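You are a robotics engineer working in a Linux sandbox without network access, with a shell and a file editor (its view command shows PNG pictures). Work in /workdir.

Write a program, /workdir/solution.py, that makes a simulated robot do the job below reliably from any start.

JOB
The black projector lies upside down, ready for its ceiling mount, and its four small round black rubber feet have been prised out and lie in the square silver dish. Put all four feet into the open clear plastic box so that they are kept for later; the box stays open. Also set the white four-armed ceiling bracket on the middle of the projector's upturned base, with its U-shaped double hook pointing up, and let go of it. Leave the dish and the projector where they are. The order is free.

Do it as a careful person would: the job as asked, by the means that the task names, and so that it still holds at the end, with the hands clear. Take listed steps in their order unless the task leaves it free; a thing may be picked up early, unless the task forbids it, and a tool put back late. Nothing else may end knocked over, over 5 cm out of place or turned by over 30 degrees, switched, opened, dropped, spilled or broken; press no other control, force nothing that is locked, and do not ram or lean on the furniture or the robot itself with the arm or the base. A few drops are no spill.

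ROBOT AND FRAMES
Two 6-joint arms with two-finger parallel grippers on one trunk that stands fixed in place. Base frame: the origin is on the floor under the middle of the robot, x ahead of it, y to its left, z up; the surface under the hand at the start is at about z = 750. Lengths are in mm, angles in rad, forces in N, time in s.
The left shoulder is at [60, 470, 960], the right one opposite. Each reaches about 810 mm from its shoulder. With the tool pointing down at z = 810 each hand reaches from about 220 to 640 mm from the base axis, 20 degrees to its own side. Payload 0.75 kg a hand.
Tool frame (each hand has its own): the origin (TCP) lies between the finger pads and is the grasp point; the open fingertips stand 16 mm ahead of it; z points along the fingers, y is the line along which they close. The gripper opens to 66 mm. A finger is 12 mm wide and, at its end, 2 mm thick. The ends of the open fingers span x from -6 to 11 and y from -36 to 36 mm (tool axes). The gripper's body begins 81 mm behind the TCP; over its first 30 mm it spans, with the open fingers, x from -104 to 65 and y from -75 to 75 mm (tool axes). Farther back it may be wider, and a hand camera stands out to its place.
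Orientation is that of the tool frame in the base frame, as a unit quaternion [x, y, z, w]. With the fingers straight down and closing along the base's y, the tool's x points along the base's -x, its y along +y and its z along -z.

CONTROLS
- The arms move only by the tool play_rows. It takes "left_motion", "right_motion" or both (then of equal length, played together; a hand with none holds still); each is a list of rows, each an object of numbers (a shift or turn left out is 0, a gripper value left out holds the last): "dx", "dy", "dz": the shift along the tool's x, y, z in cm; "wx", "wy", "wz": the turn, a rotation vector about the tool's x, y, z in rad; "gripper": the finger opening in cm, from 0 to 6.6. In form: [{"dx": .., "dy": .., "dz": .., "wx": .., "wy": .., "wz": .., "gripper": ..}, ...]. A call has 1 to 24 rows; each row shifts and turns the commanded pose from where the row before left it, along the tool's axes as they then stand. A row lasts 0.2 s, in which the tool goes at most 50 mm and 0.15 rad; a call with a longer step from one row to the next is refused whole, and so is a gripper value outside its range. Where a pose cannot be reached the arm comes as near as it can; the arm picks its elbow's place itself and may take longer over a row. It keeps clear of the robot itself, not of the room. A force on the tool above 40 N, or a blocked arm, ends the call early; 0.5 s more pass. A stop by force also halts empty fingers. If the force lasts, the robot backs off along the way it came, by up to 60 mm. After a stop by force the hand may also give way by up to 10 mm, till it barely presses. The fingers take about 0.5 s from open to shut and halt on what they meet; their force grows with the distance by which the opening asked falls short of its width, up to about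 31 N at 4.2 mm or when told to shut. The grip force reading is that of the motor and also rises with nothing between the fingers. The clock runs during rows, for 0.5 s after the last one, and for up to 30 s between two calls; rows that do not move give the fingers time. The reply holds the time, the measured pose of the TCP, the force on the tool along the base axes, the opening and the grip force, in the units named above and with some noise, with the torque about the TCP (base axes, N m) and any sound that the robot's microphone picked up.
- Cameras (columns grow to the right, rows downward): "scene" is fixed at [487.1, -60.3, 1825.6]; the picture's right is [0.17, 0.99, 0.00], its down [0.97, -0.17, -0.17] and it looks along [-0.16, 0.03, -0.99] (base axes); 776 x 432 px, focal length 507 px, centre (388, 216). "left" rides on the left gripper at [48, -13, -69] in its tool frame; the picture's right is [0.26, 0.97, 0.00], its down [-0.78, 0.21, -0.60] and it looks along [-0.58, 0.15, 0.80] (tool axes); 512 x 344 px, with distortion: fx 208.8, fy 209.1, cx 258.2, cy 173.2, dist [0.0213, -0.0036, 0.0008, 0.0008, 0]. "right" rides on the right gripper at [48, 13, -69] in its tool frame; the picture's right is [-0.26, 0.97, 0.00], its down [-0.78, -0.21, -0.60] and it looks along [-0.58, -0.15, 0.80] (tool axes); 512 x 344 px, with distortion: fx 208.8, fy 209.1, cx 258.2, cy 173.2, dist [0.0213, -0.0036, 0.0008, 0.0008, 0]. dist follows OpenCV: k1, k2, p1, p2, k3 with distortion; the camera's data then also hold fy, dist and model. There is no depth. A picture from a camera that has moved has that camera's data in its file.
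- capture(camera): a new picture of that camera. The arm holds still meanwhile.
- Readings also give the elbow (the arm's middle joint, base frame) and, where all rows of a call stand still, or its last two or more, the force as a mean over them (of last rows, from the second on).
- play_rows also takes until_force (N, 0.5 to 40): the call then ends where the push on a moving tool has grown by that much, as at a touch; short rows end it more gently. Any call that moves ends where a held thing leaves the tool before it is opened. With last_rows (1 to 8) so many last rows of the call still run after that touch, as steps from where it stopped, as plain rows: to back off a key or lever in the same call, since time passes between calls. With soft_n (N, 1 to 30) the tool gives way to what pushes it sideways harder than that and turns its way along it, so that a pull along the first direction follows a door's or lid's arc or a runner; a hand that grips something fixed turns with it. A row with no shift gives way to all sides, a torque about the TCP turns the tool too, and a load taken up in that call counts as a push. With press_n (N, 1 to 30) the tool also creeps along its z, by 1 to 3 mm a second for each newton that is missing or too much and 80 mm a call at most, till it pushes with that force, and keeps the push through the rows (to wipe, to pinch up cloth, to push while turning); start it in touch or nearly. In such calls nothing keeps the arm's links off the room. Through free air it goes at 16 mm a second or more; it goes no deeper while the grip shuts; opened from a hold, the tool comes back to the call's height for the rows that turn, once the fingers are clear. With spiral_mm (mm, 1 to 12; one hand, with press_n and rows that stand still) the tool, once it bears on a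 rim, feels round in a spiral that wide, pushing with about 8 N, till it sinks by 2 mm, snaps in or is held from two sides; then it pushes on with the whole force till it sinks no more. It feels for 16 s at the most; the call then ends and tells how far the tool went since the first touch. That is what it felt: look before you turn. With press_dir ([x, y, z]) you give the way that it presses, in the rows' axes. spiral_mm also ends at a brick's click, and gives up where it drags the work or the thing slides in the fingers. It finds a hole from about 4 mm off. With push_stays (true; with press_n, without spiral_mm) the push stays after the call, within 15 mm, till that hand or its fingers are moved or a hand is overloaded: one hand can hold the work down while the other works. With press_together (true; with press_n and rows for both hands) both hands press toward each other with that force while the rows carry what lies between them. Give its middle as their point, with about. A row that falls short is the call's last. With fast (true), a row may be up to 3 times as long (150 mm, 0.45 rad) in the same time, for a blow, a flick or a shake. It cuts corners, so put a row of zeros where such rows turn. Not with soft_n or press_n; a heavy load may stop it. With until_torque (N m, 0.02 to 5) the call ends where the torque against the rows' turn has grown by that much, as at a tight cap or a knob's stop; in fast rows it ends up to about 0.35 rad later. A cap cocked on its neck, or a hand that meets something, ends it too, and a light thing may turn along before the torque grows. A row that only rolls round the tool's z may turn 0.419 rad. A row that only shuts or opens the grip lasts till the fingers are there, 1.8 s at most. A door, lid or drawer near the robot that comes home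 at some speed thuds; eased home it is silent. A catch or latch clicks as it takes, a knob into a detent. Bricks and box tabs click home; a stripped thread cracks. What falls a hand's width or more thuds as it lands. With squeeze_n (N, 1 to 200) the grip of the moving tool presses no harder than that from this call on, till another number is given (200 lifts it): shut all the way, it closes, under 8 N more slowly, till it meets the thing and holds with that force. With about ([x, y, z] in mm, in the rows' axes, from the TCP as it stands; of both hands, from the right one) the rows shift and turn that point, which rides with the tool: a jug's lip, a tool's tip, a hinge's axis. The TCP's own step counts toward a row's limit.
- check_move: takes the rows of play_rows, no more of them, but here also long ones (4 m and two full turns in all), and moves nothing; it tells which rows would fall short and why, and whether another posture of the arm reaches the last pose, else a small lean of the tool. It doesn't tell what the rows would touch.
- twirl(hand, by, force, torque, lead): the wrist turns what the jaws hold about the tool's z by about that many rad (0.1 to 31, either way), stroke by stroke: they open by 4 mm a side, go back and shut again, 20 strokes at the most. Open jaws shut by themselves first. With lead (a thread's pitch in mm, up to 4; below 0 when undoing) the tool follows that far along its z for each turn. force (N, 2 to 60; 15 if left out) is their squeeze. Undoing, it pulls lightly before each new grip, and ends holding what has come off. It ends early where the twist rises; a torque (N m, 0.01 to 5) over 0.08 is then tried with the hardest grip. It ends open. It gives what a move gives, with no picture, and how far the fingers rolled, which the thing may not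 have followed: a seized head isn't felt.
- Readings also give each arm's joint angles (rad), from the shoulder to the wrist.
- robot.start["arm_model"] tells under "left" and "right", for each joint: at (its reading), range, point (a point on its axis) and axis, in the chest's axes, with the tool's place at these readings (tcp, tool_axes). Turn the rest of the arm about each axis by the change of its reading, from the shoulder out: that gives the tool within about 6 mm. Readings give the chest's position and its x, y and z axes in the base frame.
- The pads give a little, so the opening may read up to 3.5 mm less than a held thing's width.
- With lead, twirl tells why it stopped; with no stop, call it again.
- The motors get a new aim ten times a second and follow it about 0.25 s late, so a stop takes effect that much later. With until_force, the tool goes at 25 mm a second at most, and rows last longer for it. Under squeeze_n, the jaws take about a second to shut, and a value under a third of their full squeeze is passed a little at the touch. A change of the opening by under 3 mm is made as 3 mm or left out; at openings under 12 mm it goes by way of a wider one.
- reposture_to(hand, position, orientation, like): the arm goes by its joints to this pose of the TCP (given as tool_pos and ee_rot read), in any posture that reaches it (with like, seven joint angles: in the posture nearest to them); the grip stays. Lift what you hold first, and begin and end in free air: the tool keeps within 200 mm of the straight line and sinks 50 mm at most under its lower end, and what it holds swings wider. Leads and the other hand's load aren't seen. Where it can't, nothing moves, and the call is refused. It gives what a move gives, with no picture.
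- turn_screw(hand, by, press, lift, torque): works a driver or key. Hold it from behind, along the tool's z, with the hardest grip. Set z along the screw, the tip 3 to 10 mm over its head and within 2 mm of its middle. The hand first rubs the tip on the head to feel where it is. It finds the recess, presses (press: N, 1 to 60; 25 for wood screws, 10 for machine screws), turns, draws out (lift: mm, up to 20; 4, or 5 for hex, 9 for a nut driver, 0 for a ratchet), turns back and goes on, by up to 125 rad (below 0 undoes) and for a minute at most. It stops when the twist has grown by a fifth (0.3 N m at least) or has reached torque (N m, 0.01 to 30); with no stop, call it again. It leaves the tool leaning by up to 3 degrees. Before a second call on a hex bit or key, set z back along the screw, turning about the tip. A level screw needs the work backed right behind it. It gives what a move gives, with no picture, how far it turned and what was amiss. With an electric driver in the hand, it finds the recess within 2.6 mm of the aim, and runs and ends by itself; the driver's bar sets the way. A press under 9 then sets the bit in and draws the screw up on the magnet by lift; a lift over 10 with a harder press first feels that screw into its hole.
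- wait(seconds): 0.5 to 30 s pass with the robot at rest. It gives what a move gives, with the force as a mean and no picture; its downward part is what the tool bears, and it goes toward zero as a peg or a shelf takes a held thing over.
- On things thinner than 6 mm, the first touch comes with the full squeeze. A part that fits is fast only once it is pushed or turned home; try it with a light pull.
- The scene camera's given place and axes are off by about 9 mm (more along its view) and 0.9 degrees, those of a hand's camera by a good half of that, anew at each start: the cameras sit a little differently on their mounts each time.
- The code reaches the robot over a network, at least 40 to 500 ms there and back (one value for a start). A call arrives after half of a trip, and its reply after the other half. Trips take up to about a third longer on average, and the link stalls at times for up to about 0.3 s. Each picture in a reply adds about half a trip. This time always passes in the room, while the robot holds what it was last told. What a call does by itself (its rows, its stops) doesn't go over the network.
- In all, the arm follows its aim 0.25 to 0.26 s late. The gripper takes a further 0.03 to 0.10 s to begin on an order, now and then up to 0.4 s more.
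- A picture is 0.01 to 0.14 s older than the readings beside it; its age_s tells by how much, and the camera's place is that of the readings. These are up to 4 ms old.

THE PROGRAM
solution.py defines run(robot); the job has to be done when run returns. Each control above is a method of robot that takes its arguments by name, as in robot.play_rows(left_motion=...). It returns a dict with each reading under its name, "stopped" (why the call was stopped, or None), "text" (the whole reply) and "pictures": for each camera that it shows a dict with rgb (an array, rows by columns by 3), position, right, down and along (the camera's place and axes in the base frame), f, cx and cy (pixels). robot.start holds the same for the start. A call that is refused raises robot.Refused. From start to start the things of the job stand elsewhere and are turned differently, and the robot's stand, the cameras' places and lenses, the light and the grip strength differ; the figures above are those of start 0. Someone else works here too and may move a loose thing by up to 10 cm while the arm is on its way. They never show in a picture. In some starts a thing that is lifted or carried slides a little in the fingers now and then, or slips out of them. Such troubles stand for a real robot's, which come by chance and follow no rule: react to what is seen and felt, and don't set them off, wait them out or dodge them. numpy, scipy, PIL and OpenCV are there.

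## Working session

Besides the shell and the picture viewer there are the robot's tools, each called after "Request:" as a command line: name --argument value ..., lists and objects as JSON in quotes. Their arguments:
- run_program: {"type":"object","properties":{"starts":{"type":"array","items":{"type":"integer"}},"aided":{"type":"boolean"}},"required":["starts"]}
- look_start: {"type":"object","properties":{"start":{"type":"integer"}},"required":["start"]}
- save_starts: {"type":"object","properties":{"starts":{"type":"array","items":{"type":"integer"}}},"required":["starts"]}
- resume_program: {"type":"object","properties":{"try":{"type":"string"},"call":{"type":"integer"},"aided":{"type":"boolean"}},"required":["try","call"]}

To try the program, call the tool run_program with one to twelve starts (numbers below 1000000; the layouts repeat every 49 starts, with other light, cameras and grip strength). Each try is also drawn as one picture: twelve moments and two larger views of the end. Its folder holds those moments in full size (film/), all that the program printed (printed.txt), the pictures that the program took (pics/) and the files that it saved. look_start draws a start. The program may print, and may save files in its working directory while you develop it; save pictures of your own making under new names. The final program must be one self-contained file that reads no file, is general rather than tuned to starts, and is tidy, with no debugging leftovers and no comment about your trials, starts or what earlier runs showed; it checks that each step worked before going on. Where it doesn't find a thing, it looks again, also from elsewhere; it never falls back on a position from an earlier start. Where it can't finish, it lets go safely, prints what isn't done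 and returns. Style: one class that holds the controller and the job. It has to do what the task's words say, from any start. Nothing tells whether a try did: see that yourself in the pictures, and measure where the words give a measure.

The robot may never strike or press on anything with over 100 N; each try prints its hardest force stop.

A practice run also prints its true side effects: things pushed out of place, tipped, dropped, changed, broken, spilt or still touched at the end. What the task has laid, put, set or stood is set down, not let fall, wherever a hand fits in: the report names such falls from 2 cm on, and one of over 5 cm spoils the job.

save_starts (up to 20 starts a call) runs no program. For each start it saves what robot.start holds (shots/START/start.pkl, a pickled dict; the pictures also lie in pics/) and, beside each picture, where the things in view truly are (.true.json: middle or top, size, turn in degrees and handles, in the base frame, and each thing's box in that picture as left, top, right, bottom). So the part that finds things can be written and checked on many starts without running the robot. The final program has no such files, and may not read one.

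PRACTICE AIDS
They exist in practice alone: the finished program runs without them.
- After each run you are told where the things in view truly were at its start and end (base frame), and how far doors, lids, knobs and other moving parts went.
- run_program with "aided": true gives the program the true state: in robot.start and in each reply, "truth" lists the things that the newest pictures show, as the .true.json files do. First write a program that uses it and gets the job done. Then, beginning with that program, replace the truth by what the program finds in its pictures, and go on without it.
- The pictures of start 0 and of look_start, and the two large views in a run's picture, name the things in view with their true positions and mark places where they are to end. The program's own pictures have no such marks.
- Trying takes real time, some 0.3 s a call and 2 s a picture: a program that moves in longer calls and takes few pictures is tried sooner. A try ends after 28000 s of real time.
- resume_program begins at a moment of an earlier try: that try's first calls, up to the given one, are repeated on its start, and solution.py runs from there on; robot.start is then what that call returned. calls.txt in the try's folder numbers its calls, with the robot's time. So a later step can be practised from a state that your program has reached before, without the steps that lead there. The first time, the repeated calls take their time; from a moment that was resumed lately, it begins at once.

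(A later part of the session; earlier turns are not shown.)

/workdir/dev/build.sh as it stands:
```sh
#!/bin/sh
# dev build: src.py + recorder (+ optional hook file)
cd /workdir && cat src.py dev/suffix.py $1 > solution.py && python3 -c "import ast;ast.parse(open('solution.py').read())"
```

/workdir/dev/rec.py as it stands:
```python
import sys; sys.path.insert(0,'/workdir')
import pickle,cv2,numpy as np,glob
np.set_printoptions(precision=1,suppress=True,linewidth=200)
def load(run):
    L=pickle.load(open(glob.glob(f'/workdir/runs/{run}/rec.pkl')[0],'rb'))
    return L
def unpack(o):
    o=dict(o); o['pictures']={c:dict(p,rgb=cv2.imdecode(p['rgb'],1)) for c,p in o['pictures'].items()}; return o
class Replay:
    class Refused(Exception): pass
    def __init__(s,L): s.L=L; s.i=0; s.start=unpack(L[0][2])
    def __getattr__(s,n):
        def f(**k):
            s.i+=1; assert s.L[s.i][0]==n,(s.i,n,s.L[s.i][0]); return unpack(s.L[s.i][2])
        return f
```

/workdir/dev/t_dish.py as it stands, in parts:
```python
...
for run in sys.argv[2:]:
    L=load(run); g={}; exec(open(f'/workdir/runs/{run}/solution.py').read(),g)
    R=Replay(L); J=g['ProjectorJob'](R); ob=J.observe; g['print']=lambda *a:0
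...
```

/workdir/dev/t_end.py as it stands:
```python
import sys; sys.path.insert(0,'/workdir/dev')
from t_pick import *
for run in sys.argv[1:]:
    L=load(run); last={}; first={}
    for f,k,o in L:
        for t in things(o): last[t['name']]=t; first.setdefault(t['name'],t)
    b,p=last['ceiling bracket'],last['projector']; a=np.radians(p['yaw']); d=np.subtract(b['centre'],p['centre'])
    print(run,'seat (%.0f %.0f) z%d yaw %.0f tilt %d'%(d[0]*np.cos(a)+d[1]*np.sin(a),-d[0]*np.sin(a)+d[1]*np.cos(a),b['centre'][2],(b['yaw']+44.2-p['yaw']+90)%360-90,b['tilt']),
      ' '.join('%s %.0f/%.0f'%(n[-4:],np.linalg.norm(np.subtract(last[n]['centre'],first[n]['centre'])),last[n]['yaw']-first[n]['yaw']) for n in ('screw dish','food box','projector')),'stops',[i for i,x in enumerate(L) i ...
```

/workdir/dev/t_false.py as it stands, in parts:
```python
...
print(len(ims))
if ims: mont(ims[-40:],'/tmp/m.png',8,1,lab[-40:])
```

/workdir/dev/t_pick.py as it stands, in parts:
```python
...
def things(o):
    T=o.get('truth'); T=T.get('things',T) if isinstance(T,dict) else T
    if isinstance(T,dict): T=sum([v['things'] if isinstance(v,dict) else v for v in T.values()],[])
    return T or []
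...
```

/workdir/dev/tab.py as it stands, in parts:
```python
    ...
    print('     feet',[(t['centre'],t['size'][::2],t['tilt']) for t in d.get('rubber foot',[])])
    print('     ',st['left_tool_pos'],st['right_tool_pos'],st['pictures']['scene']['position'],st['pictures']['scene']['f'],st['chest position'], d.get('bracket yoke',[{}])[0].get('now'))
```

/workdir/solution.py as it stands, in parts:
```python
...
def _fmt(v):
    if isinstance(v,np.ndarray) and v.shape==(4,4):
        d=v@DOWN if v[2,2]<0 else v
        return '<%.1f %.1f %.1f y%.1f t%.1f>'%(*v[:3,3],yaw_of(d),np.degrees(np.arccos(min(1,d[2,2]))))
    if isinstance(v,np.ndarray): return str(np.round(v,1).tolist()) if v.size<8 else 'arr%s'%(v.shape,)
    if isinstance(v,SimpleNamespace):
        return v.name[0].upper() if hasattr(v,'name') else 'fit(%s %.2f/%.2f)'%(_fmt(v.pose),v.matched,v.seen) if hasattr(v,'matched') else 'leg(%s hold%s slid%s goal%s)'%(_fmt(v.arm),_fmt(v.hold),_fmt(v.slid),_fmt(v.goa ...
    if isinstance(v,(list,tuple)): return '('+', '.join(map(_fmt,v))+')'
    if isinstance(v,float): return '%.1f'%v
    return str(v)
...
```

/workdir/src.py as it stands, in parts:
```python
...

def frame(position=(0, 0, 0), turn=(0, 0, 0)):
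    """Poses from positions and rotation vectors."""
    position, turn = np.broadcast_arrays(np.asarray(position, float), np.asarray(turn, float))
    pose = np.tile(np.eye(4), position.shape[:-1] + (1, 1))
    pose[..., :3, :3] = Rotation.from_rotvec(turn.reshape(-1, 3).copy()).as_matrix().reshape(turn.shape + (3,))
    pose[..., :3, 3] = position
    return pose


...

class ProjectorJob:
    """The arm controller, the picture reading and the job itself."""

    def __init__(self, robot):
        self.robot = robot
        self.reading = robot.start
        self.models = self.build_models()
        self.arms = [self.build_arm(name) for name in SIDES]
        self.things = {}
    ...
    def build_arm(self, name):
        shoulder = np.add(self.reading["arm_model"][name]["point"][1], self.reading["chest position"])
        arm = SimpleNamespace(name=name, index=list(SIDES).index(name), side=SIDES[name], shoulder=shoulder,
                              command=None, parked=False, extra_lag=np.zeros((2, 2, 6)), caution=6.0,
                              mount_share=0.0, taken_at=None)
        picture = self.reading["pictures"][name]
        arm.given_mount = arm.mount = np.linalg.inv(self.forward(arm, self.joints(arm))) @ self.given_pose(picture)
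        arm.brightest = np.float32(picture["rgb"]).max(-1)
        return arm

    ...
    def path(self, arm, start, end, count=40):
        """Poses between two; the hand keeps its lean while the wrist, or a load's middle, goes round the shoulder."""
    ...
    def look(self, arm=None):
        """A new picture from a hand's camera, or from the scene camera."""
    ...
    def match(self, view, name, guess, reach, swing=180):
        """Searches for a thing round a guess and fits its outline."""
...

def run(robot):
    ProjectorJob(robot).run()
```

```bash
cd /workdir; export OMP_NUM_THREADS=1; python dev/t_end.py $(ls runs | grep ^036) 2>&1 | cut -c1-120; python - <<'E'
import sys; sys.path.insert(0,'dev')
from t_pick import *
for run in ('036_start154','036_start178','036_start158'):
    L=load(run); print(run)
    for i,(f,k,o) in enumerate(L):
        if i>len(L)-16:
            t=[t for t in things(o) if 'bracket' in t['name']]
            if t: print(i,f,[(x['name'][:9],np.round(x['centre']).astype(int).tolist(),x.get('tilt')) for x in t])
            elif f!='capture': print(i,np.round(o['left_tool_pos']),o['left_grip_width'],end='; ')
import cv2
ims=[]
for run in ('036_start154','036_start178','036_start158'):
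    L=load(run); i=max(i for i,x in enumerate(L) if x[0]=='capture'); o=L[i][2]; im=unpack(o)['pictures']['scene']['rgb'][...,::-1]
    b=[t for t in things(o) if t['name']=='projector'][0]; print(b)
    from src import *
    p=o['pictures']['scene']; d=np.subtract([*b['centre'][:2],860],p['position']); u=int(p['cx']+p['f']*(d@p['right'])/(d@p['along'])); v=int(p['cy']+p['f']*(d@p['down'])/(d@p['along']))
    ims.append(cv2.resize(cv2.getRectSubPix(np.ascontiguousarray(im),(220,220),(u,v)),None,fx=2,fy=2,interpolation=cv2.INTER_CUBIC))
cv2.imwrite('/tmp/m.png',np.hstack(ims))
E
```

```text
036_start111 seat (3 7) z889 yaw -2 tilt 4 dish 3/0  box 0/0 ctor 0/0 stops []
036_start154 seat (1 10) z893 yaw 181 tilt 4 dish 7/1  box 0/0 ctor 0/0 stops []
036_start156 seat (3 12) z889 yaw 179 tilt 4 dish 2/0  box 0/0 ctor 0/0 stops []
036_start158 seat (0 9) z889 yaw 180 tilt 4 dish 3/1  box 0/0 ctor 0/0 stops []
036_start161 seat (-1 11) z889 yaw 0 tilt 4 dish 6/0  box 0/0 ctor 0/0 stops []
036_start164 seat (-1 11) z889 yaw 0 tilt 4 dish 11/1  box 0/0 ctor 0/0 stops []
036_start171 seat (-1 15) z888 yaw 180 tilt 4 dish 15/0  box 0/0 ctor 0/0 stops []
036_start178 seat (5 18) z893 yaw 176 tilt 4 dish 7/0  box 0/0 ctor 0/0 stops []
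036_start154
137 play_rows [('ceiling b', [374, -108, 928], 1), ('bracket y', [374, -108, 945], None), ('third bra', [313, -139, 920], None), ('first bra', [448, -76, 921], None), ('fourth br', [315, -49, 920], None), ('second br', [434, -167, 921], None)]
138 play_rows [('ceiling b', [509, 185, 924], 1), ('bracket y', [509, 185, 941], None), ('third bra', [440, 182, 916], None), ('first bra', [589, 185, 917], None), ('fourth br', [479, 264, 917], None), ('second br', [539, 107, 916], None)]
139 play_rows [('ceiling b', [510, 200, 923], 1), ('bracket y', [510, 199, 940], None), ('third bra', [441, 198, 915], None), ('first bra', [591, 198, 916], None), ('fourth br', [482, 279, 916], None), ('second br', [539, 121, 914], None)]
140 capture [('ceiling b', [510, 200, 923], 1), ('bracket y', [510, 199, 940], None), ('third bra', [441, 198, 915], None), ('first bra', [591, 198, 916], None), ('fourth br', [482, 279, 916], None), ('second br', [539, 121, 915], None)]
141 play_rows [('ceiling b', [510, 200, 905], 1), ('bracket y', [510, 199, 922], None), ('third bra', [441, 198, 897], None), ('first bra', [591, 198, 897], None), ('fourth br', [482, 279, 899], None), ('second br', [539, 120, 896], None)]
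142 capture [('ceiling b', [510, 199, 905], 1), ('bracket y', [510, 198, 922], None), ('third bra', [441, 197, 898], None), ('first bra', [591, 197, 898], None), ('fourth br', [482, 278, 899], None), ('second br', [539, 120, 897], None)]
143 play_rows [('ceiling b', [515, 196, 899], 2), ('bracket y', [515, 195, 916], None), ('third bra', [446, 194, 892], None), ('first bra', [595, 194, 890], None), ('fourth br', [486, 275, 894], None), ('second br', [543, 117, 889], None)]
144 play_rows [('ceiling b', [517, 194, 903], 1), ('bracket y', [517, 193, 920], None), ('third bra', [448, 193, 896], None), ('first bra', [597, 192, 896], None), ('fourth br', [489, 274, 898], None), ('second br', [545, 115, 894], None)]
145 play_rows [('ceiling b', [518, 192, 893], 1), ('bracket y', [518, 191, 910], None), ('third bra', [449, 190, 885], None), ('first bra', [599, 191, 886], None), ('fourth br', [489, 271, 887], None), ('second br', [547, 113, 884], None)]
146 play_rows [('ceiling b', [518, 191, 893], 1), ('bracket y', [518, 190, 910], None), ('third bra', [449, 190, 885], None), ('first bra', [599, 190, 886], None), ('fourth br', [489, 270, 887], None), ('second br', [547, 112, 884], None)]
147 play_rows [('ceiling b', [518, 190, 893], 4), ('bracket y', [518, 188, 910], None), ('third bra', [449, 189, 885], None), ('fourth br', [489, 269, 891], None), ('first bra', [599, 189, 886], None), ('second br', [547, 111, 880], None)]
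148 play_rows [('ceiling b', [518, 190, 893], 4), ('bracket y', [518, 188, 910], None), ('third bra', [449, 189, 885], None), ('fourth br', [489, 269, 891], None), ('first bra', [599, 189, 886], None), ('second br', [547, 111, 880], None)]
149 play_rows [('ceiling b', [518, 190, 893], 4)]
150 play_rows [('ceiling b', [518, 190, 893], 4), ('fourth br', [489, 269, 891], None)]
151 capture [('ceiling b', [518, 190, 893], 4), ('fourth br', [489, 269, 891], None)]
036_start178
131 play_rows [('ceiling b', [424, -15, 924], 1), ('bracket y', [423, -15, 941], None), ('third bra', [482, 21, 917], None), ('first bra', [354, -55, 916], None), ('fourth br', [489, -69, 917], None), ('second br', [359, 38, 916], None)]
132 play_rows [('ceiling b', [423, -16, 924], 1), ('bracket y', [423, -15, 941], None), ('third bra', [482, 21, 917], None), ('first bra', [353, -55, 916], None), ('fourth br', [488, -70, 917], None), ('second br', [359, 38, 916], None)]
133 play_rows [('ceiling b', [552, 133, 920], 0), ('bracket y', [551, 133, 937], None), ('third bra', [553, 202, 913], None), ('first bra', [546, 53, 912], None), ('fourth br', [632, 158, 912], None), ('second br', [471, 108, 913], None)]
134 play_rows [('ceiling b', [585, 201, 920], 0), ('bracket y', [584, 201, 937], None), ('third bra', [560, 266, 913], None), ('first bra', [610, 125, 912], None), ('fourth br', [650, 255, 912], None), ('second br', [520, 147, 913], None)]
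135 capture [('ceiling b', [585, 201, 920], 0), ('bracket y', [584, 201, 937], None), ('third bra', [560, 265, 912], None), ('first bra', [610, 124, 912], None), ('fourth br', [650, 255, 912], None), ('second br', [520, 147, 913], None)]
136 play_rows [('ceiling b', [584, 202, 910], 0), ('bracket y', [583, 201, 927], None), ('third bra', [559, 266, 902], None), ('first bra', [610, 125, 902], None), ('fourth br', [649, 255, 902], None), ('second br', [519, 148, 902], None)]
137 capture [('ceiling b', [584, 202, 910], 0), ('bracket y', [583, 201, 927], None), ('third bra', [559, 266, 902], None), ('first bra', [610, 125, 902], None), ('fourth br', [649, 255, 902], None), ('second br', [519, 148, 902], None)]
138 play_rows [('ceiling b', [584, 203, 904], 0), ('bracket y', [583, 203, 921], None), ('third bra', [559, 267, 896], None), ('first bra', [608, 126, 896], None), ('fourth br', [649, 256, 896], None), ('second br', [519, 149, 896], None)]
139 play_rows [('ceiling b', [586, 201, 893], 1), ('bracket y', [585, 202, 910], None), ('third bra', [561, 266, 885], None), ('first bra', [610, 125, 886], None), ('fourth br', [650, 255, 886], None), ('second br', [520, 148, 886], None)]
140 play_rows [('ceiling b', [587, 201, 893], 1), ('bracket y', [587, 201, 910], None), ('third bra', [563, 265, 885], None), ('first bra', [612, 124, 887], None), ('fourth br', [652, 254, 886], None), ('second br', [522, 148, 886], None)]
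141 play_rows [('ceiling b', [588, 200, 893], 1), ('bracket y', [588, 200, 910], None), ('third bra', [564, 264, 884], None), ('first bra', [613, 123, 887], None), ('fourth br', [653, 254, 886], None), ('second br', [522, 147, 886], None)]
142 play_rows [('ceiling b', [590, 198, 893], 4), ('bracket y', [590, 197, 910], None), ('third bra', [565, 263, 890], None), ('fourth br', [654, 253, 885], None), ('first bra', [614, 122, 880], None), ('second br', [523, 146, 886], None)]
143 play_rows [('ceiling b', [590, 198, 893], 4), ('bracket y', [590, 197, 910], None), ('third bra', [565, 263, 890], None), ('fourth br', [654, 253, 885], None), ('second br', [523, 146, 886], None), ('first bra', [614, 122, 880], None)]
144 play_rows [('ceiling b', [590, 198, 893], 4)]
145 capture [('ceiling b', [590, 198, 893], 4)]
036_start158
126 play_rows [('ceiling b', [485, 125, 927], 1), ('bracket y', [484, 125, 944], None), ('third bra', [483, 194, 920], None), ('first bra', [483, 44, 919], None), ('fourth br', [564, 154, 922], None), ('second br', [406, 96, 918], None)]
127 play_rows [('ceiling b', [491, 282, 924], 2), ('bracket y', [490, 282, 941], None), ('third bra', [427, 309, 916], None), ('first bra', [564, 248, 918], None), ('fourth br', [497, 367, 919], None), ('second br', [485, 199, 915], None)]
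128 play_rows [('ceiling b', [490, 283, 924], 2), ('bracket y', [489, 283, 941], None), ('third bra', [426, 310, 916], None), ('first bra', [563, 249, 917], None), ('fourth br', [496, 367, 919], None), ('second br', [485, 200, 915], None)]
129 capture [('ceiling b', [490, 283, 924], 2), ('bracket y', [489, 283, 941], None), ('third bra', [426, 310, 916], None), ('first bra', [563, 249, 918], None), ('fourth br', [496, 368, 919], None), ('second br', [485, 200, 915], None)]
130 play_rows [('ceiling b', [492, 283, 913], 2), ('bracket y', [491, 282, 930], None), ('third bra', [428, 309, 905], None), ('first bra', [565, 249, 907], None), ('fourth br', [497, 367, 908], None), ('second br', [487, 199, 904], None)]
131 capture [('ceiling b', [492, 283, 913], 2), ('bracket y', [491, 282, 930], None), ('third bra', [428, 309, 905], None), ('first bra', [565, 249, 907], None), ('fourth br', [497, 367, 908], None), ('second br', [487, 199, 904], None)]
132 play_rows [('ceiling b', [492, 282, 907], 2), ('bracket y', [491, 281, 924], None), ('third bra', [429, 309, 898], None), ('first bra', [564, 246, 901], None), ('fourth br', [500, 366, 901], None), ('second br', [485, 198, 898], None)]
133 play_rows [('ceiling b', [493, 280, 894], 1), ('bracket y', [493, 280, 911], None), ('third bra', [430, 308, 886], None), ('first bra', [565, 245, 887], None), ('fourth br', [500, 364, 887], None), ('second br', [486, 197, 886], None)]
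134 play_rows [('ceiling b', [494, 281, 892], 1), ('bracket y', [493, 280, 909], None), ('third bra', [430, 308, 885], None), ('first bra', [565, 245, 884], None), ('fourth br', [501, 364, 884], None), ('second br', [486, 197, 885], None)]
135 play_rows [('ceiling b', [493, 280, 890], 3), ('bracket y', [494, 280, 907], None), ('third bra', [429, 308, 885], None), ('first bra', [565, 244, 880], None), ('fourth br', [500, 364, 880], None), ('second br', [485, 196, 885], None)]
136 play_rows [('ceiling b', [493, 280, 889], 4), ('bracket y', [493, 280, 906], None), ('third bra', [429, 307, 884], None), ('first bra', [564, 244, 878], None), ('fourth br', [500, 364, 878], None), ('second br', [485, 196, 884], None)]
137 play_rows [('ceiling b', [493, 280, 889], 4), ('bracket y', [493, 280, 906], None), ('third bra', [429, 307, 884], None), ('first bra', [564, 244, 878], None), ('fourth br', [500, 364, 878], None), ('second br', [485, 196, 884], None)]
138 play_rows [('ceiling b', [493, 280, 889], 4), ('bracket y', [493, 280, 906], None), ('third bra', [429, 307, 884], None), ('second br', [485, 196, 884], None), ('first bra', [564, 244, 878], None), ('fourth br', [500, 364, 878], None)]
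139 play_rows [('ceiling b', [493, 280, 889], 4), ('third bra', [429, 307, 884], None), ('fourth br', [500, 364, 878], None), ('bracket y', [493, 280, 906], None)]
140 capture [('ceiling b', [493, 280, 889], 4), ('third bra', [429, 307, 884], None), ('fourth br', [500, 364, 878], None), ('bracket y', [493, 280, 906], None)]
{'name': 'projector', 'centre': [511.0, 183.0, 810.0], 'size': [320.0, 281.0, 120.0], 'yaw': -37.0, 'tilt': 0, 'foot_top_z': [750.0, 870.0]}
{'name': 'projector', 'centre': [574.0, 207.0, 810.0], 'size': [320.0, 281.0, 120.0], 'yaw': -104.0, 'tilt': 0, 'foot_top_z': [750.0, 870.0]}
{'name': 'projector', 'centre': [485.0, 276.0, 810.0], 'size': [320.0, 281.0, 120.0], 'yaw': -62.0, 'tilt': 0, 'foot_top_z': [750.0, 870.0]}
```

View /tmp/m.png

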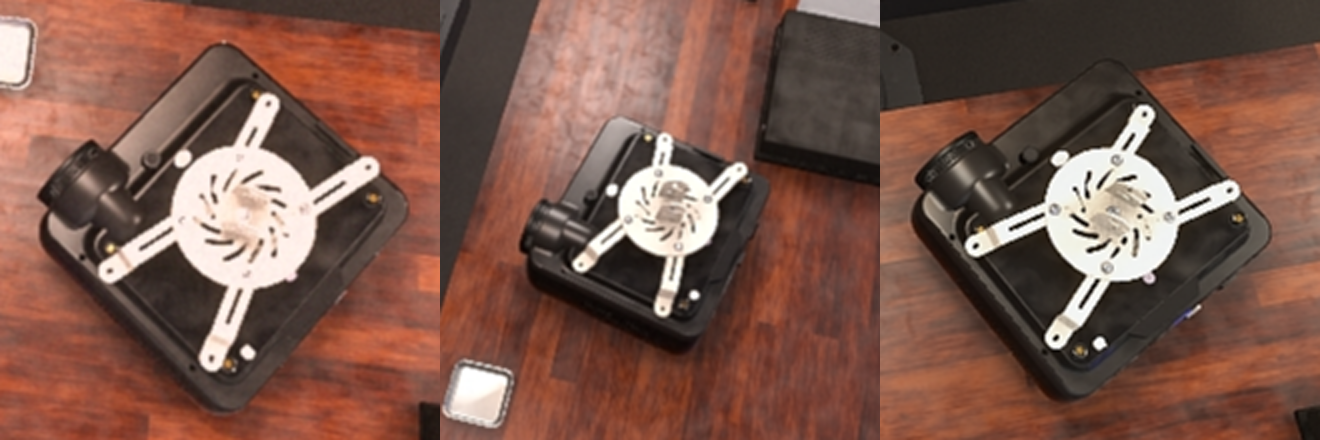

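```bash
cd /workdir && export OMP_NUM_THREADS=1; cat dev/t_cling.py dev/h_cling.py dev/h_drop.py; grep -l "peel.*False" runs/*/trace.txt; grep -l "leaves\|left the\|slip" runs/*/printed.txt
```

```text
import sys; sys.path.insert(0,'/workdir/dev')
from t_pick import *
for run in sys.argv[1:]:
    L=load(run); print(run,end='')
    for l in open(f'/workdir/runs/{run}/trace.txt'):
        if re.search(r' peel\(',l): print('\n',' '.join(l.split())[:40],end=' ')
        m=re.match(r'\s*(\d+) +match\(view., dish.*, 9, 5\) -> fit\(<\S+ \S+ (\S+) .*> (\S+)\)',l)
        if m: print('| z',m[2],m[3],'true',[t['centre'][2]-6 for t in things(L[int(m[1])-1][2]) if 'dish' in t['name']],end=' ')
    print()
def _hook(J):
    pinch,peel,move=J.pinch,J.peel,J.move
    def p2(arm,g):
        p=g@frame((0,11,0)); J.settle(arm,raised(p,12),1.2); J.touch_down(arm,raised(p,5),1,.006); J.lift(arm,8); pinch(arm,g)
    def peel2(arm,push):
        if push==2 and J.feet_in_box%2==0:
            def once(*a,**k): J.move=move
            J.move=once
        return peel(arm,push)
    J.pinch=p2; J.peel=peel2
    def mb(): return True
    J.move_bracket=mb
def _hook(J):
    put=J.put_foot; rng=np.random.default_rng(int(abs(J.reading['pictures']['scene']['position'][0])*10)); n=[0]
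    def put2(arm):
        n[0]+=1
        if n[0] in (1,2,3,4,6):
            t=J.tool(arm); s=[0.1,0.45,1.0,rng.uniform(0.2,0.8),0,rng.uniform(0,1)][n[0]-1]
            g=frame((J.things['box']-t)[:3,3]*[s,s,0]+[0,0,55])@t@frame(TIP,(rng.uniform(-.3,.3),rng.uniform(0,.5),0))@frame(-TIP)
            J.move(arm,raised(t,55),g); J.grip(arm,10.5); J.grip(arm,0)
        return put(arm)
    J.put_foot=put2
    def mb(): return True
    J.move_bracket=mb
runs/023_start53/trace.txt
runs/024_start55/trace.txt
runs/024_start82/trace.txt
runs/029_start72/trace.txt
runs/023_start20/printed.txt
runs/024_start74/printed.txt
```

```bash
cd /workdir && export OMP_NUM_THREADS=1; cat runs/023_start20/printed.txt runs/024_start74/printed.txt | cut -c1-250; python - <<'E'
import sys,re; sys.path.insert(0,'dev')
from t_pick import *
import src, importlib.util
for run in ('023_start53','024_start55','024_start82','029_start72','024_start74','023_start20'):
    L=load(run)
    t=open(f'runs/{run}/solution.py').read(); t=t[:t.index('\ndef run(robot)')]
    ns={'print':lambda *a:None}; exec(t,ns); J=ns['ProjectorJob'](Replay(L)); N=src.ProjectorJob(Replay(L)); old=J.match; out=[]
    def m(view,name,guess,reach,swing=180):
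        if name=='dish' and reach==9:
            N.things,N.errors,N.doubt,N.reading=J.things,J.errors,J.doubt,J.reading
            a=N.arms[view.index]; b=J.arms[view.index]
            for k,v in vars(b).items(): setattr(a,k,v)
            N.robot.i=J.robot.i-1; v=N.look(a); f=N.match(v,name,guess,reach,swing)
            out.append(('%.2f/%.2f'%(f.matched,f.seen),[t['centre'][2]-756 for t in things(L[J.robot.i][2]) if 'dish' in t['name']]))
        return old(view,name,guess,reach,swing)
    J.match=m
    try: J.run()
    except Exception as e: print('ERR',repr(e)[:80])
    print(run,' | '.join('lie %s hang %s up%s'%(a[0],b[0],a[1]) for a,b in zip(out[::2],out[1::2])))
E
```

```text
stow_foot was cut short: stopped in row 6 (right hand): the held thing left the tool; the commanded pose is now the measured one
Not done: the bracket was not seen on the middle of the projector.
calls 140 seated False cpu 5 feet 4
stow_foot was cut short: stopped in row 6 (right hand): the held thing left the tool; the commanded pose is now the measured one
Not done: the bracket was not seen on the middle of the projector.
calls 127 seated False cpu 6 feet 4
ERR AssertionError((18, 'capture', 'play_rows'))
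023_start53 
ERR AssertionError((18, 'capture', 'play_rows'))
024_start55 
ERR AssertionError((18, 'capture', 'play_rows'))
024_start82 
ERR AssertionError((20, 'capture', 'play_rows'))
029_start72 lie 0.49/0.49 hang 0.04/0.40 up[0.0]
ERR AssertionError((18, 'capture', 'play_rows'))
024_start74 
ERR AssertionError((20, 'capture', 'play_rows'))
023_start20 
```

```bash
cd /workdir && sh dev/build.sh dev/h_cling.py; tail -5 solution.py | cut -c1-100; grep -c _hook solution.py
```

```text
            J.move=once
        return peel(arm,push)
    J.pinch=p2; J.peel=peel2
    def mb(): return True
    J.move_bracket=mb
3
```

Request:
run_program --starts '[53,55,82,74]' --aided true

```text
start 53: the program ran to its end; ended at 460 s after 253 calls; force stops 0; side effects: none; picture: runs/037_start53/film.png
truly, at the start (base frame, mm): rubber foot middle [312.0, 18.0, 756.0], turned -90.0 degrees; food box middle [307.0, -223.0, 780.0], turned 163.0 degrees; rubber foot middle [312.0, -18.0, 756.0], turned -90.0 degrees; rubber foot middle [348.0, 18.0, 756.0], turned -90.0 degrees; rubber foot middle [348.0, -18.0, 756.0], turned -90.0 degrees; ceiling bracket middle [560.0, -100.0, 775.0], turned -90.0 degrees; projector middle [340.0, 236.0, 810.0], turned -90.0 degrees; screw dish middle [330.0, 0.0, 756.0], turned -90.0 degrees; tilt foot middle [244.0, 220.0, 857.0], turned -90.0 degrees; focus ring middle [195.0, 154.0, 822.0], turned to 20.0 degrees (shut 0.0, open 120.0); lens cap middle [185.0, 154.0, 822.0], turned -90.0 degrees; lid middle [380.0, -550.0, 763.0], turned -90.0 degrees; dust filter middle [369.0, 379.0, 817.0], turned -90.0 degrees; video lead plug middle [620.0, -520.0, 755.0], turned 0.0 degrees; second bracket arm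 middle [544.0, -17.0, 767.0], slid to -0.0 (shut -48.0, open 22.0); first bracket arm middle [481.0, -85.0, 767.0], slid to 0.0 (shut -46.0, open 24.0)
truly, at the end (base frame, mm): rubber foot middle [285.0, -216.0, 757.0], turned -99.0 degrees; food box middle [307.0, -223.0, 780.0], turned 163.0 degrees; rubber foot middle [307.0, -235.0, 757.0], turned -91.0 degrees; rubber foot middle [314.0, -226.0, 757.0], turned -88.0 degrees; rubber foot middle [330.0, -237.0, 757.0], turned 27.0 degrees; ceiling bracket middle [560.0, -100.0, 775.0], turned -90.0 degrees; projector middle [340.0, 236.0, 810.0], turned -90.0 degrees; screw dish middle [357.0, 26.0, 756.0], turned -116.0 degrees; lid middle [380.0, -550.0, 763.0], turned -90.0 degrees; dust filter middle [369.0, 379.0, 817.0], turned -90.0 degrees; tilt foot middle [244.0, 220.0, 857.0], turned -90.0 degrees
truly, parts that move: focus ring turns from 0 (shut) to 120 (open) degrees: 20 at the start, 20 to 20 on the way, 20 at the end; second bracket arm slides from -48 (shut) to 22 (open) mm: -0 at the start, -0 to -0 on the way, -0 at the end; first bracket arm slides from -46 (shut) to 24 (open) mm: 0 at the start, 0 to 0 on the way, 0 at the end; second arm pivot turns from -60 (shut) to 40 (open) degrees: 0 at the start, 0 to 0 on the way, 0 at the end; bracket yoke turns from 0 (shut) to 360 (open) degrees: 0 at the start, 0 to 0 on the way, 0 at the end; fourth arm pivot turns from -60 (shut) to 40 (open) degrees: -0 at the start, -0 to -0 on the way, -0 at the end; first arm pivot turns from -60 (shut) to 40 (open) degrees: 0 at the start, 0 to 0 on the way, 0 at the end; fourth bracket arm slides from -48 (shut) to 22 (open) mm: 0 at the start, 0 to 0 on the way, 0 at the end
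stow_foot was cut short: stopped in row 11 (right hand): the held thing left the tool; the commanded pose is now the measured one
Not done: the bracket was not seen on the middle of the projector.
calls 254 seated False cpu 12 feet 4

start 55: the program ran to its end; ended at 268 s after 154 calls; force stops 0; side effects: none; picture: runs/037_start55/film.png
truly, at the start (base frame, mm): food box middle [301.0, -346.0, 780.0], turned -108.0 degrees; rubber foot middle [348.0, -32.0, 756.0], turned -90.0 degrees; rubber foot middle [348.0, -68.0, 756.0], turned -90.0 degrees; ceiling bracket middle [560.0, -150.0, 775.0], turned -90.0 degrees; projector middle [419.0, 410.0, 810.0], turned -49.0 degrees; screw dish middle [330.0, -50.0, 756.0], turned -90.0 degrees; lens cap middle [357.0, 246.0, 822.0], turned -49.0 degrees; focus ring middle [364.0, 252.0, 822.0], turned to 20.0 degrees (shut 0.0, open 120.0); tilt foot middle [358.0, 335.0, 857.0], turned -49.0 degrees; first bracket arm middle [481.0, -135.0, 767.0], slid to 0.0 (shut -46.0, open 24.0); bracket yoke middle [560.0, -150.0, 792.0], turned to 0.0 degrees (shut 0.0, open 360.0); fourth arm pivot middle [563.0, -211.0, 774.0], turned to -0.0 degrees (shut -60.0, open 40.0); second bracket arm middle [544.0, -67.0, 767.0], slid to -0.0 (shut -48.0, open 22.0); fourth bracket arm middle [576.0, -233.0, 767.0], slid to 0.0 (shut -48.0, open 22.0); third arm pivot middle [618.0, -153.0, 774.0], turned to -0.0 degrees (shut -60.0, open 40.0); third bracket arm middle [629.0, -159.0, 767.0], slid to -0.0 (shut -34.0, open 36.0)
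truly, at the end (base frame, mm): food box middle [301.0, -346.0, 780.0], turned -108.0 degrees; rubber foot middle [311.0, -323.0, 757.0], turned -165.0 degrees; rubber foot middle [299.0, -338.0, 757.0], turned -160.0 degrees; ceiling bracket middle [560.0, -150.0, 775.0], turned -90.0 degrees; projector middle [419.0, 410.0, 810.0], turned -49.0 degrees; screw dish middle [333.0, -43.0, 756.0], turned -96.0 degrees; dust filter middle [348.0, 536.0, 817.0], turned -49.0 degrees; lid middle [380.0, -600.0, 763.0], turned -90.0 degrees; tilt foot middle [358.0, 335.0, 857.0], turned -49.0 degrees
truly, parts that move: focus ring turns from 0 (shut) to 120 (open) degrees: 20 at the start, 20 to 20 on the way, 20 at the end; first bracket arm slides from -46 (shut) to 24 (open) mm: 0 at the start, 0 to 0 on the way, 0 at the end; bracket yoke turns from 0 (shut) to 360 (open) degrees: 0 at the start, 0 to 0 on the way, 0 at the end; fourth arm pivot turns from -60 (shut) to 40 (open) degrees: -0 at the start, -0 to -0 on the way, -0 at the end; second bracket arm slides from -48 (shut) to 22 (open) mm: -0 at the start, -0 to -0 on the way, -0 at the end; fourth bracket arm slides from -48 (shut) to 22 (open) mm: 0 at the start, 0 to 0 on the way, 0 at the end; third arm pivot turns from -60 (shut) to 40 (open) degrees: -0 at the start, -0 to -0 on the way, -0 at the end; third bracket arm slides from -34 (shut) to 36 (open) mm: -0 at the start, -0 to -0 on the way, -0 at the end
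Not done: the bracket was not seen on the middle of the projector.
calls 155 seated False cpu 9 feet 4

start 82: the program ran to its end; ended at 528 s after 289 calls; force stops 0; side effects: none; picture: runs/037_start82/film.png
truly, at the start (base frame, mm): rubber foot middle [262.0, -32.0, 756.0], turned -90.0 degrees; food box middle [303.0, -249.0, 780.0], turned 163.0 degrees; rubber foot middle [262.0, -68.0, 756.0], turned -90.0 degrees; rubber foot middle [298.0, -32.0, 756.0], turned -90.0 degrees; rubber foot middle [298.0, -68.0, 756.0], turned -90.0 degrees; ceiling bracket middle [510.0, -150.0, 775.0], turned -90.0 degrees; projector middle [390.0, 310.0, 810.0], turned -20.0 degrees; screw dish middle [280.0, -50.0, 756.0], turned -90.0 degrees; lens cap middle [413.0, 136.0, 822.0], turned -20.0 degrees; focus ring middle [416.0, 145.0, 822.0], turned to 20.0 degrees (shut 0.0, open 120.0); tilt foot middle [372.0, 215.0, 857.0], turned -20.0 degrees; second bracket arm middle [494.0, -67.0, 767.0], slid to -0.0 (shut -48.0, open 22.0); first bracket arm middle [431.0, -135.0, 767.0], slid to 0.0 (shut -46.0, open 24.0); first arm pivot middle [452.0, -147.0, 774.0], turned to 0.0 degrees (shut -60.0, open 40.0); bracket yoke middle [510.0, -149.0, 792.0], turned to 0.0 degrees (shut 0.0, open 360.0); third arm pivot middle [568.0, -153.0, 774.0], turned to -0.0 degrees (shut -60.0, open 40.0)
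truly, at the end (base frame, mm): food box middle [303.0, -249.0, 780.0], turned 163.0 degrees; ceiling bracket middle [510.0, -150.0, 775.0], turned -90.0 degrees; projector middle [390.0, 310.0, 810.0], turned -20.0 degrees; screw dish middle [282.0, -46.0, 756.0], turned -106.0 degrees; lid middle [330.0, -600.0, 763.0], turned -90.0 degrees; dust filter middle [268.0, 387.0, 817.0], turned -20.0 degrees; video lead plug middle [570.0, -570.0, 755.0], turned 0.0 degrees
truly, parts that move: focus ring turns from 0 (shut) to 120 (open) degrees: 20 at the start, 20 to 20 on the way, 20 at the end; second bracket arm slides from -48 (shut) to 22 (open) mm: -0 at the start, -0 to -0 on the way, -0 at the end; first bracket arm slides from -46 (shut) to 24 (open) mm: 0 at the start, 0 to 0 on the way, 0 at the end; first arm pivot turns from -60 (shut) to 40 (open) degrees: 0 at the start, 0 to 0 on the way, 0 at the end; bracket yoke turns from 0 (shut) to 360 (open) degrees: 0 at the start, 0 to 0 on the way, 0 at the end; third arm pivot turns from -60 (shut) to 40 (open) degrees: -0 at the start, -0 to -0 on the way, -0 at the end; second arm pivot turns from -60 (shut) to 40 (open) degrees: 0 at the start, 0 to 0 on the way, 0 at the end; fourth arm pivot turns from -60 (shut) to 40 (open) degrees: -0 at the start, -0 to -0 on the way, -0 at the end
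stow_foot was cut short: stopped in row 10 (right hand): the held thing left the tool; the commanded pose is now the measured one
Not done: only 3 of 4 rubber feet were seen in the box.
Not done: the bracket was not seen on the middle of the projector.
calls 290 seated False cpu 28 feet 3

start 74: the program ran to its end; ended at 232 s after 124 calls; force stops 0; side effects: none; picture: runs/037_start74/film.png
truly, at the start (base frame, mm): rubber foot middle [312.0, -32.0, 756.0], turned -90.0 degrees; food box middle [335.0, -207.0, 780.0], turned 83.0 degrees; rubber foot middle [312.0, -68.0, 756.0], turned -90.0 degrees; rubber foot middle [348.0, -32.0, 756.0], turned -90.0 degrees; rubber foot middle [348.0, -68.0, 756.0], turned -90.0 degrees; ceiling bracket middle [560.0, -150.0, 775.0], turned -90.0 degrees; projector middle [365.0, 468.0, 810.0], turned 1.0 degrees; screw dish middle [330.0, -50.0, 756.0], turned -90.0 degrees; first bracket arm middle [481.0, -135.0, 767.0], slid to 0.0 (shut -46.0, open 24.0); first arm pivot middle [502.0, -147.0, 774.0], turned to 0.0 degrees (shut -60.0, open 40.0); bracket yoke middle [560.0, -150.0, 792.0], turned to 0.0 degrees (shut 0.0, open 360.0); fourth arm pivot middle [563.0, -211.0, 774.0], turned to -0.0 degrees (shut -60.0, open 40.0); fourth bracket arm middle [576.0, -233.0, 767.0], slid to 0.0 (shut -48.0, open 22.0); second arm pivot middle [557.0, -90.0, 774.0], turned to 0.0 degrees (shut -60.0, open 40.0); second bracket arm middle [544.0, -67.0, 767.0], slid to -0.0 (shut -48.0, open 22.0); tilt foot middle [383.0, 372.0, 857.0], turned 1.0 degrees
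truly, at the end (base frame, mm): rubber foot middle [325.0, -199.0, 757.0], turned -162.0 degrees; food box middle [335.0, -207.0, 780.0], turned 83.0 degrees; rubber foot middle [332.0, -216.0, 757.0], turned -139.0 degrees; rubber foot middle [341.0, -185.0, 757.0], turned -119.0 degrees; rubber foot middle [325.0, -231.0, 757.0], turned -153.0 degrees; ceiling bracket middle [560.0, -150.0, 775.0], turned -90.0 degrees; projector middle [365.0, 468.0, 810.0], turned 1.0 degrees; screw dish middle [329.0, -47.0, 756.0], turned -94.0 degrees; dust filter middle [222.0, 494.0, 817.0], turned 1.0 degrees; lid middle [380.0, -600.0, 763.0], turned -90.0 degrees; tilt foot middle [383.0, 372.0, 857.0], turned 1.0 degrees; focus ring middle [450.0, 324.0, 822.0], turned to 20.0 degrees (shut 0.0, open 120.0); lens cap middle [450.0, 314.0, 822.0], turned 1.0 degrees
truly, parts that move: first bracket arm slides from -46 (shut) to 24 (open) mm: 0 at the start, 0 to 0 on the way, 0 at the end; first arm pivot turns from -60 (shut) to 40 (open) degrees: 0 at the start, 0 to 0 on the way, 0 at the end; bracket yoke turns from 0 (shut) to 360 (open) degrees: 0 at the start, 0 to 0 on the way, 0 at the end; fourth arm pivot turns from -60 (shut) to 40 (open) degrees: -0 at the start, -0 to -0 on the way, -0 at the end; fourth bracket arm slides from -48 (shut) to 22 (open) mm: 0 at the start, 0 to 0 on the way, 0 at the end; second arm pivot turns from -60 (shut) to 40 (open) degrees: 0 at the start, 0 to 0 on the way, 0 at the end; second bracket arm slides from -48 (shut) to 22 (open) mm: -0 at the start, -0 to -0 on the way, -0 at the end; focus ring turns from 0 (shut) to 120 (open) degrees: 20 at the start, 20 to 20 on the way, 20 at the end
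Not done: the bracket was not seen on the middle of the projector.
calls 125 seated False cpu 7 feet 4
```

```bash
cd /workdir && export OMP_NUM_THREADS=1; sh dev/build.sh; python dev/t_cling.py 037_start53 037_start55 037_start82 037_start74 | cut -c1-150; grep -E "CUT" runs/037_start{53,82}/trace.txt | cut -c1-130
```

```text
037_start53
 45 peel(R, 2) -> False | z 750.0 0.10/0.45 true [784.0] | z 784.3 0.31/0.31 true [784.0] 
 47 peel(R, 4) -> True | z 749.9 0.46/0.46 true [750.0] | z 784.3 0.00/0.30 true [750.0] 
 147 peel(R, 2) -> True | z 749.8 0.45/0.46 true [750.0] | z 784.8 0.01/0.46 true [750.0] 
 196 peel(R, 2) -> False | z 750.4 0.05/0.56 true [779.0] | z 781.1 0.23/0.38 true [779.0] 
 198 peel(R, 4) -> True | z 749.4 0.61/0.61 true [750.0] | z 785.6 0.24/0.48 true [750.0] 
 237 peel(R, 2) -> True | z 749.9 0.45/0.50 true [750.0] | z 784.3 0.01/0.43 true [750.0] 
037_start55
 25 peel(R, 2) -> True | z 750.3 0.40/0.40 true [750.0] | z 786.0 0.05/0.30 true [750.0] 
 51 peel(R, 2) -> True | z 749.8 0.55/0.55 true [750.0] | z 785.8 0.04/0.40 true [750.0] 
 80 peel(R, 2) -> False | z 749.7 0.18/0.39 true [785.0] | z 784.2 0.31/0.32 true [785.0] 
 82 peel(R, 4) -> True | z 749.6 0.39/0.39 true [750.0] | z 785.2 0.01/0.33 true [750.0] 
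 109 peel(R, 2) -> False | z 749.7 0.44/0.44 true [750.0] | z 784.6 0.26/0.31 true [750.0] 
 112 peel(R, 4) -> False | z 749.7 0.45/0.45 true [750.0] | z 787.7 0.26/0.32 true [750.0] 
 115 peel(R, 6) -> False | z 749.8 0.44/0.44 true [750.0] | z 784.9 0.26/0.31 true [750.0] 
 141 peel(R, 2) -> True | z 749.8 0.44/0.44 true [750.0] | z 784.6 0.07/0.35 true [750.0] 
037_start82
 25 peel(R, 2) -> False | z 749.6 0.10/0.58 true [783.0] | z 782.5 0.44/0.44 true [783.0] 
 27 peel(R, 4) -> True | z 749.8 0.54/0.54 true [750.0] | z 782.9 0.15/0.42 true [750.0] 
 59 peel(R, 2) -> True | z 750.2 0.58/0.58 true [750.0] | z 785.1 0.05/0.48 true [750.0] 
 91 peel(R, 2) -> False | z 750.2 0.39/0.51 true [784.0] | z 784.3 0.39/0.39 true [784.0] 
 93 peel(R, 4) -> True | z 750.3 0.50/0.50 true [750.0] | z 784.0 0.23/0.39 true [750.0] 
 119 peel(R, 2) -> False | z 750.6 0.39/0.57 true [785.0] | z 785.2 0.48/0.48 true [785.0] 
 121 peel(R, 4) -> True | z 750.0 0.65/0.65 true [750.0] | z 787.3 0.27/0.52 true [750.0] 
037_start74
 26 peel(R, 2) -> False | z 750.1 0.13/0.52 true [785.0] | z 785.8 0.38/0.38 true [785.0] 
 28 peel(R, 4) -> True | z 749.9 0.49/0.49 true [750.0] | z 786.4 0.17/0.35 true [750.0] 
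 55 peel(R, 2) -> True | z 750.3 0.48/0.48 true [750.0] | z 785.0 0.01/0.39 true [750.0] 
 83 peel(R, 2) -> True | z 750.1 0.62/0.62 true [750.0] | z 785.5 0.12/0.49 true [750.0] 
 111 peel(R, 2) -> True | z 750.8 0.49/0.49 true [750.0] | z 786.6 0.08/0.39 true [750.0] 
runs/037_start53/trace.txt:179 stow_foot() CUT stopped in row 11 (right hand): the held thing left the tool
runs/037_start53/trace.txt:201  put_foot(R) CUT stopped in row 11 (right hand): the held thing left the tool
runs/037_start53/trace.txt:201   inspect(R, box, (-10, 0, 50), 73.7) CUT stopped in row 11 (right hand): the held thing left the t
runs/037_start53/trace.txt:201    move(R, <331.2 3.3 857.7 y40.2 t20.1>, <305.2 -233.8 860.0 y73.7 t0.0>, <305.2 -233.8 860.0 y73.
runs/037_start82/trace.txt: 70 stow_foot() CUT stopped in row 10 (right hand): the held thing left the tool
runs/037_start82/trace.txt: 96  put_foot(R) CUT stopped in row 10 (right hand): the held thing left the tool
runs/037_start82/trace.txt: 96   inspect(R, box, (-10, 0, 50), 72.1) CUT stopped in row 10 (right hand): the held thing left the t
runs/037_start82/trace.txt: 96    move(R, <259.8 -65.2 857.3 y13.9 t0.3>, <298.1 -262.1 860.0 y72.1 t0.0>, <298.1 -262.1 860.0 y72
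```

```bash
cd /workdir && export OMP_NUM_THREADS=1; python - <<'E'
import sys; sys.path.insert(0,'dev')
from t_pick import *
for run,rs in (('037_start53',[(44,52),(146,152),(195,202)]),('037_start82',[(24,32),(58,64),(90,97),(118,126)])):
    L=load(run)
    for a,b in rs: print(run,a,[L[i][2]['right_grip_width'] for i in range(a,b) if L[i][0]!='capture'])
E
grep -E "pick_foot|put_foot|count_feet" runs/037_start53/trace.txt | cut -c1-70; echo;  grep -E "pick_foot|put_foot|count_feet|feet_in" runs/037_start82/trace.txt | awk '$1>95' | cut -c1-150 | head -40
```

```text
037_start53 44 [9.0, 9.0, 9.0, 9.0, 9.0]
037_start53 146 [8.7, 8.7, 8.7, 8.7]
037_start53 195 [8.7, 8.7, 8.7, 8.7, 0.0]
037_start82 24 [8.8, 8.8, 8.8, 8.8, 8.8]
037_start82 58 [8.8, 8.8, 8.8, 8.8]
037_start82 90 [8.8, 8.8, 8.8, 8.8, 0.0]
037_start82 118 [8.8, 8.8, 8.8, 8.8, 8.8]
  8  pick_foot(R, [345.9, 11.1, 754.0]) -> False
 25  pick_foot(R, [348.0, -21.8, 754.0]) -> True
 50  put_foot(R) -> True
 60  pick_foot(R, [313.3, 15.8, 754.0]) -> False
 81  pick_foot(R, [316.2, 21.1, 754.0]) -> False
 95  pick_foot(R, [320.0, 24.7, 754.0]) -> False
115  pick_foot(R, [322.3, 29.8, 754.0]) -> False
131  pick_foot(R, [325.3, 33.7, 754.0]) -> True
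150  put_foot(R) -> True
161  pick_foot(R, [324.9, -1.5, 754.0]) -> False
181  pick_foot(R, [329.0, 4.1, 754.0]) -> True
201  put_foot(R) CUT stopped in row 11 (right hand): the held thing le
207  pick_foot(R, [383.9, 22.8, 754.0]) -> False
223  pick_foot(R, [385.4, 27.5, 754.0]) -> True
239  put_foot(R) -> True
251  count_feet(R) -> None

 96  put_foot(R) CUT stopped in row 10 (right hand): the held thing left the tool
102  feet_in(viewR, [281.2, -49.6, 750.0], 60) -> ([286.3, -67.4, 754.0])
102  pick_foot(R, [286.3, -67.4, 754.0]) -> True
104   feet_in(viewR, [285.4, -67.8, 754.0], 110) -> ([285.4, -67.8, 754.0])
124  put_foot(R) -> True
134  feet_in(viewR, [281.0, -48.4, 750.0], 60) -> ()
136  feet_in(viewR, [281.3, -46.7, 750.0], 60) -> ()
136  count_feet(R) -> None
138   feet_in(viewR, [299.2, -252.9, 750.0], 90) -> ([323.1, -267.0, 753.0], [274.7, -250.5, 753.0], [308.1, -254.5, 753.0])
140   feet_in(viewR, [300.4, -253.3, 750.0], 90) -> ([308.9, -255.4, 753.0], [276.0, -250.4, 753.0], [323.9, -267.4, 753.0])
142   feet_in(viewR, [299.9, -251.9, 750.0], 90) -> ([323.3, -265.4, 753.0], [308.3, -252.9, 753.0], [275.4, -248.4, 753.0])
144  feet_in(viewS, [290.7, -149.2, 750.0], 350) -> ([324.6, -265.0, 753.0], [276.6, -249.0, 753.0], [309.6, -253.0, 753.0], [293.5, -179.9, 750.0])
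146  feet_in(viewR, [290.7, -149.2, 750.0], 130) -> ([275.6, -248.5, 753.0], [324.0, -265.5, 753.0], [309.0, -253.5, 753.0], [293.1, -179.4, 750.0])
146  pick_foot(R, [293.1, -179.4, 750.0]) -> False
148   feet_in(viewR, [293.1, -179.4, 750.0], 110) -> ([308.9, -253.7, 753.0])
150  feet_in(viewR, [281.2, -47.7, 750.0], 60) -> ()
152  feet_in(viewR, [281.4, -46.4, 750.0], 60) -> ()
152  count_feet(R) -> None
154   feet_in(viewR, [299.4, -252.1, 750.0], 90) -> ([322.8, -266.2, 753.0], [274.9, -249.8, 753.0], [308.3, -253.7, 753.0])
156   feet_in(viewR, [300.5, -252.9, 750.0], 90) -> ([309.0, -254.5, 753.0], [275.6, -250.0, 753.0], [323.9, -267.0, 753.0])
158   feet_in(viewR, [299.6, -251.3, 750.0], 90) -> ([322.9, -264.8, 753.0], [274.5, -247.8, 753.0], [308.4, -252.3, 753.0])
160  feet_in(viewS, [290.1, -148.9, 750.0], 350) -> ([276.0, -248.7, 753.0], [324.0, -264.7, 753.0], [309.0, -252.7, 753.0], [293.9, -179.6, 750.0])
162  feet_in(viewR, [290.1, -148.9, 750.0], 130) -> ([275.0, -248.2, 753.0], [323.4, -265.6, 753.0], [308.4, -252.7, 753.0], [293.1, -179.1, 750.0])
162  pick_foot(R, [293.1, -179.1, 750.0]) -> False
164   feet_in(viewR, [293.1, -179.1, 750.0], 110) -> ()
166  feet_in(viewR, [280.5, -47.2, 750.0], 60) -> ()
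168  feet_in(viewR, [280.8, -46.0, 750.0], 60) -> ()
168  count_feet(R) -> None
170   feet_in(viewR, [298.8, -251.9, 750.0], 90) -> ([322.7, -265.9, 753.0], [307.7, -253.5, 753.0], [274.3, -249.0, 753.0])
172   feet_in(viewR, [299.9, -252.5, 750.0], 90) -> ([308.4, -254.1, 753.0], [323.4, -266.6, 753.0], [275.5, -249.6, 753.0])
174   feet_in(viewR, [299.2, -251.0, 750.0], 90) -> ([322.5, -264.5, 753.0], [274.7, -247.6, 753.0], [307.6, -251.5, 753.0])
176  feet_in(viewS, [289.7, -148.7, 750.0], 350) -> ([322.5, -265.5, 753.0], [275.5, -248.5, 753.0], [308.5, -252.5, 753.0], [293.5, -179.3, 750.0])
178  feet_in(viewR, [289.7, -148.7, 750.0], 130) -> ([322.9, -264.9, 753.0], [274.5, -247.9, 753.0], [307.9, -252.4, 753.0], [292.6, -178.8, 750.0])
178  pick_foot(R, [292.6, -178.8, 750.0]) -> False
180   feet_in(viewR, [292.6, -178.8, 750.0], 110) -> ()
182  feet_in(viewR, [279.9, -47.2, 750.0], 60) -> ()
184  feet_in(viewR, [280.3, -46.0, 750.0], 60) -> ()
184  count_feet(R) -> None
186   feet_in(viewR, [298.6, -251.7, 750.0], 90) -> ([322.5, -265.7, 753.0], [274.1, -248.8, 753.0], [307.5, -253.3, 753.0])
188   feet_in(viewR, [299.8, -252.2, 750.0], 90) -> ([308.3, -253.9, 753.0], [323.3, -266.3, 753.0], [275.4, -249.4, 753.0])
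```

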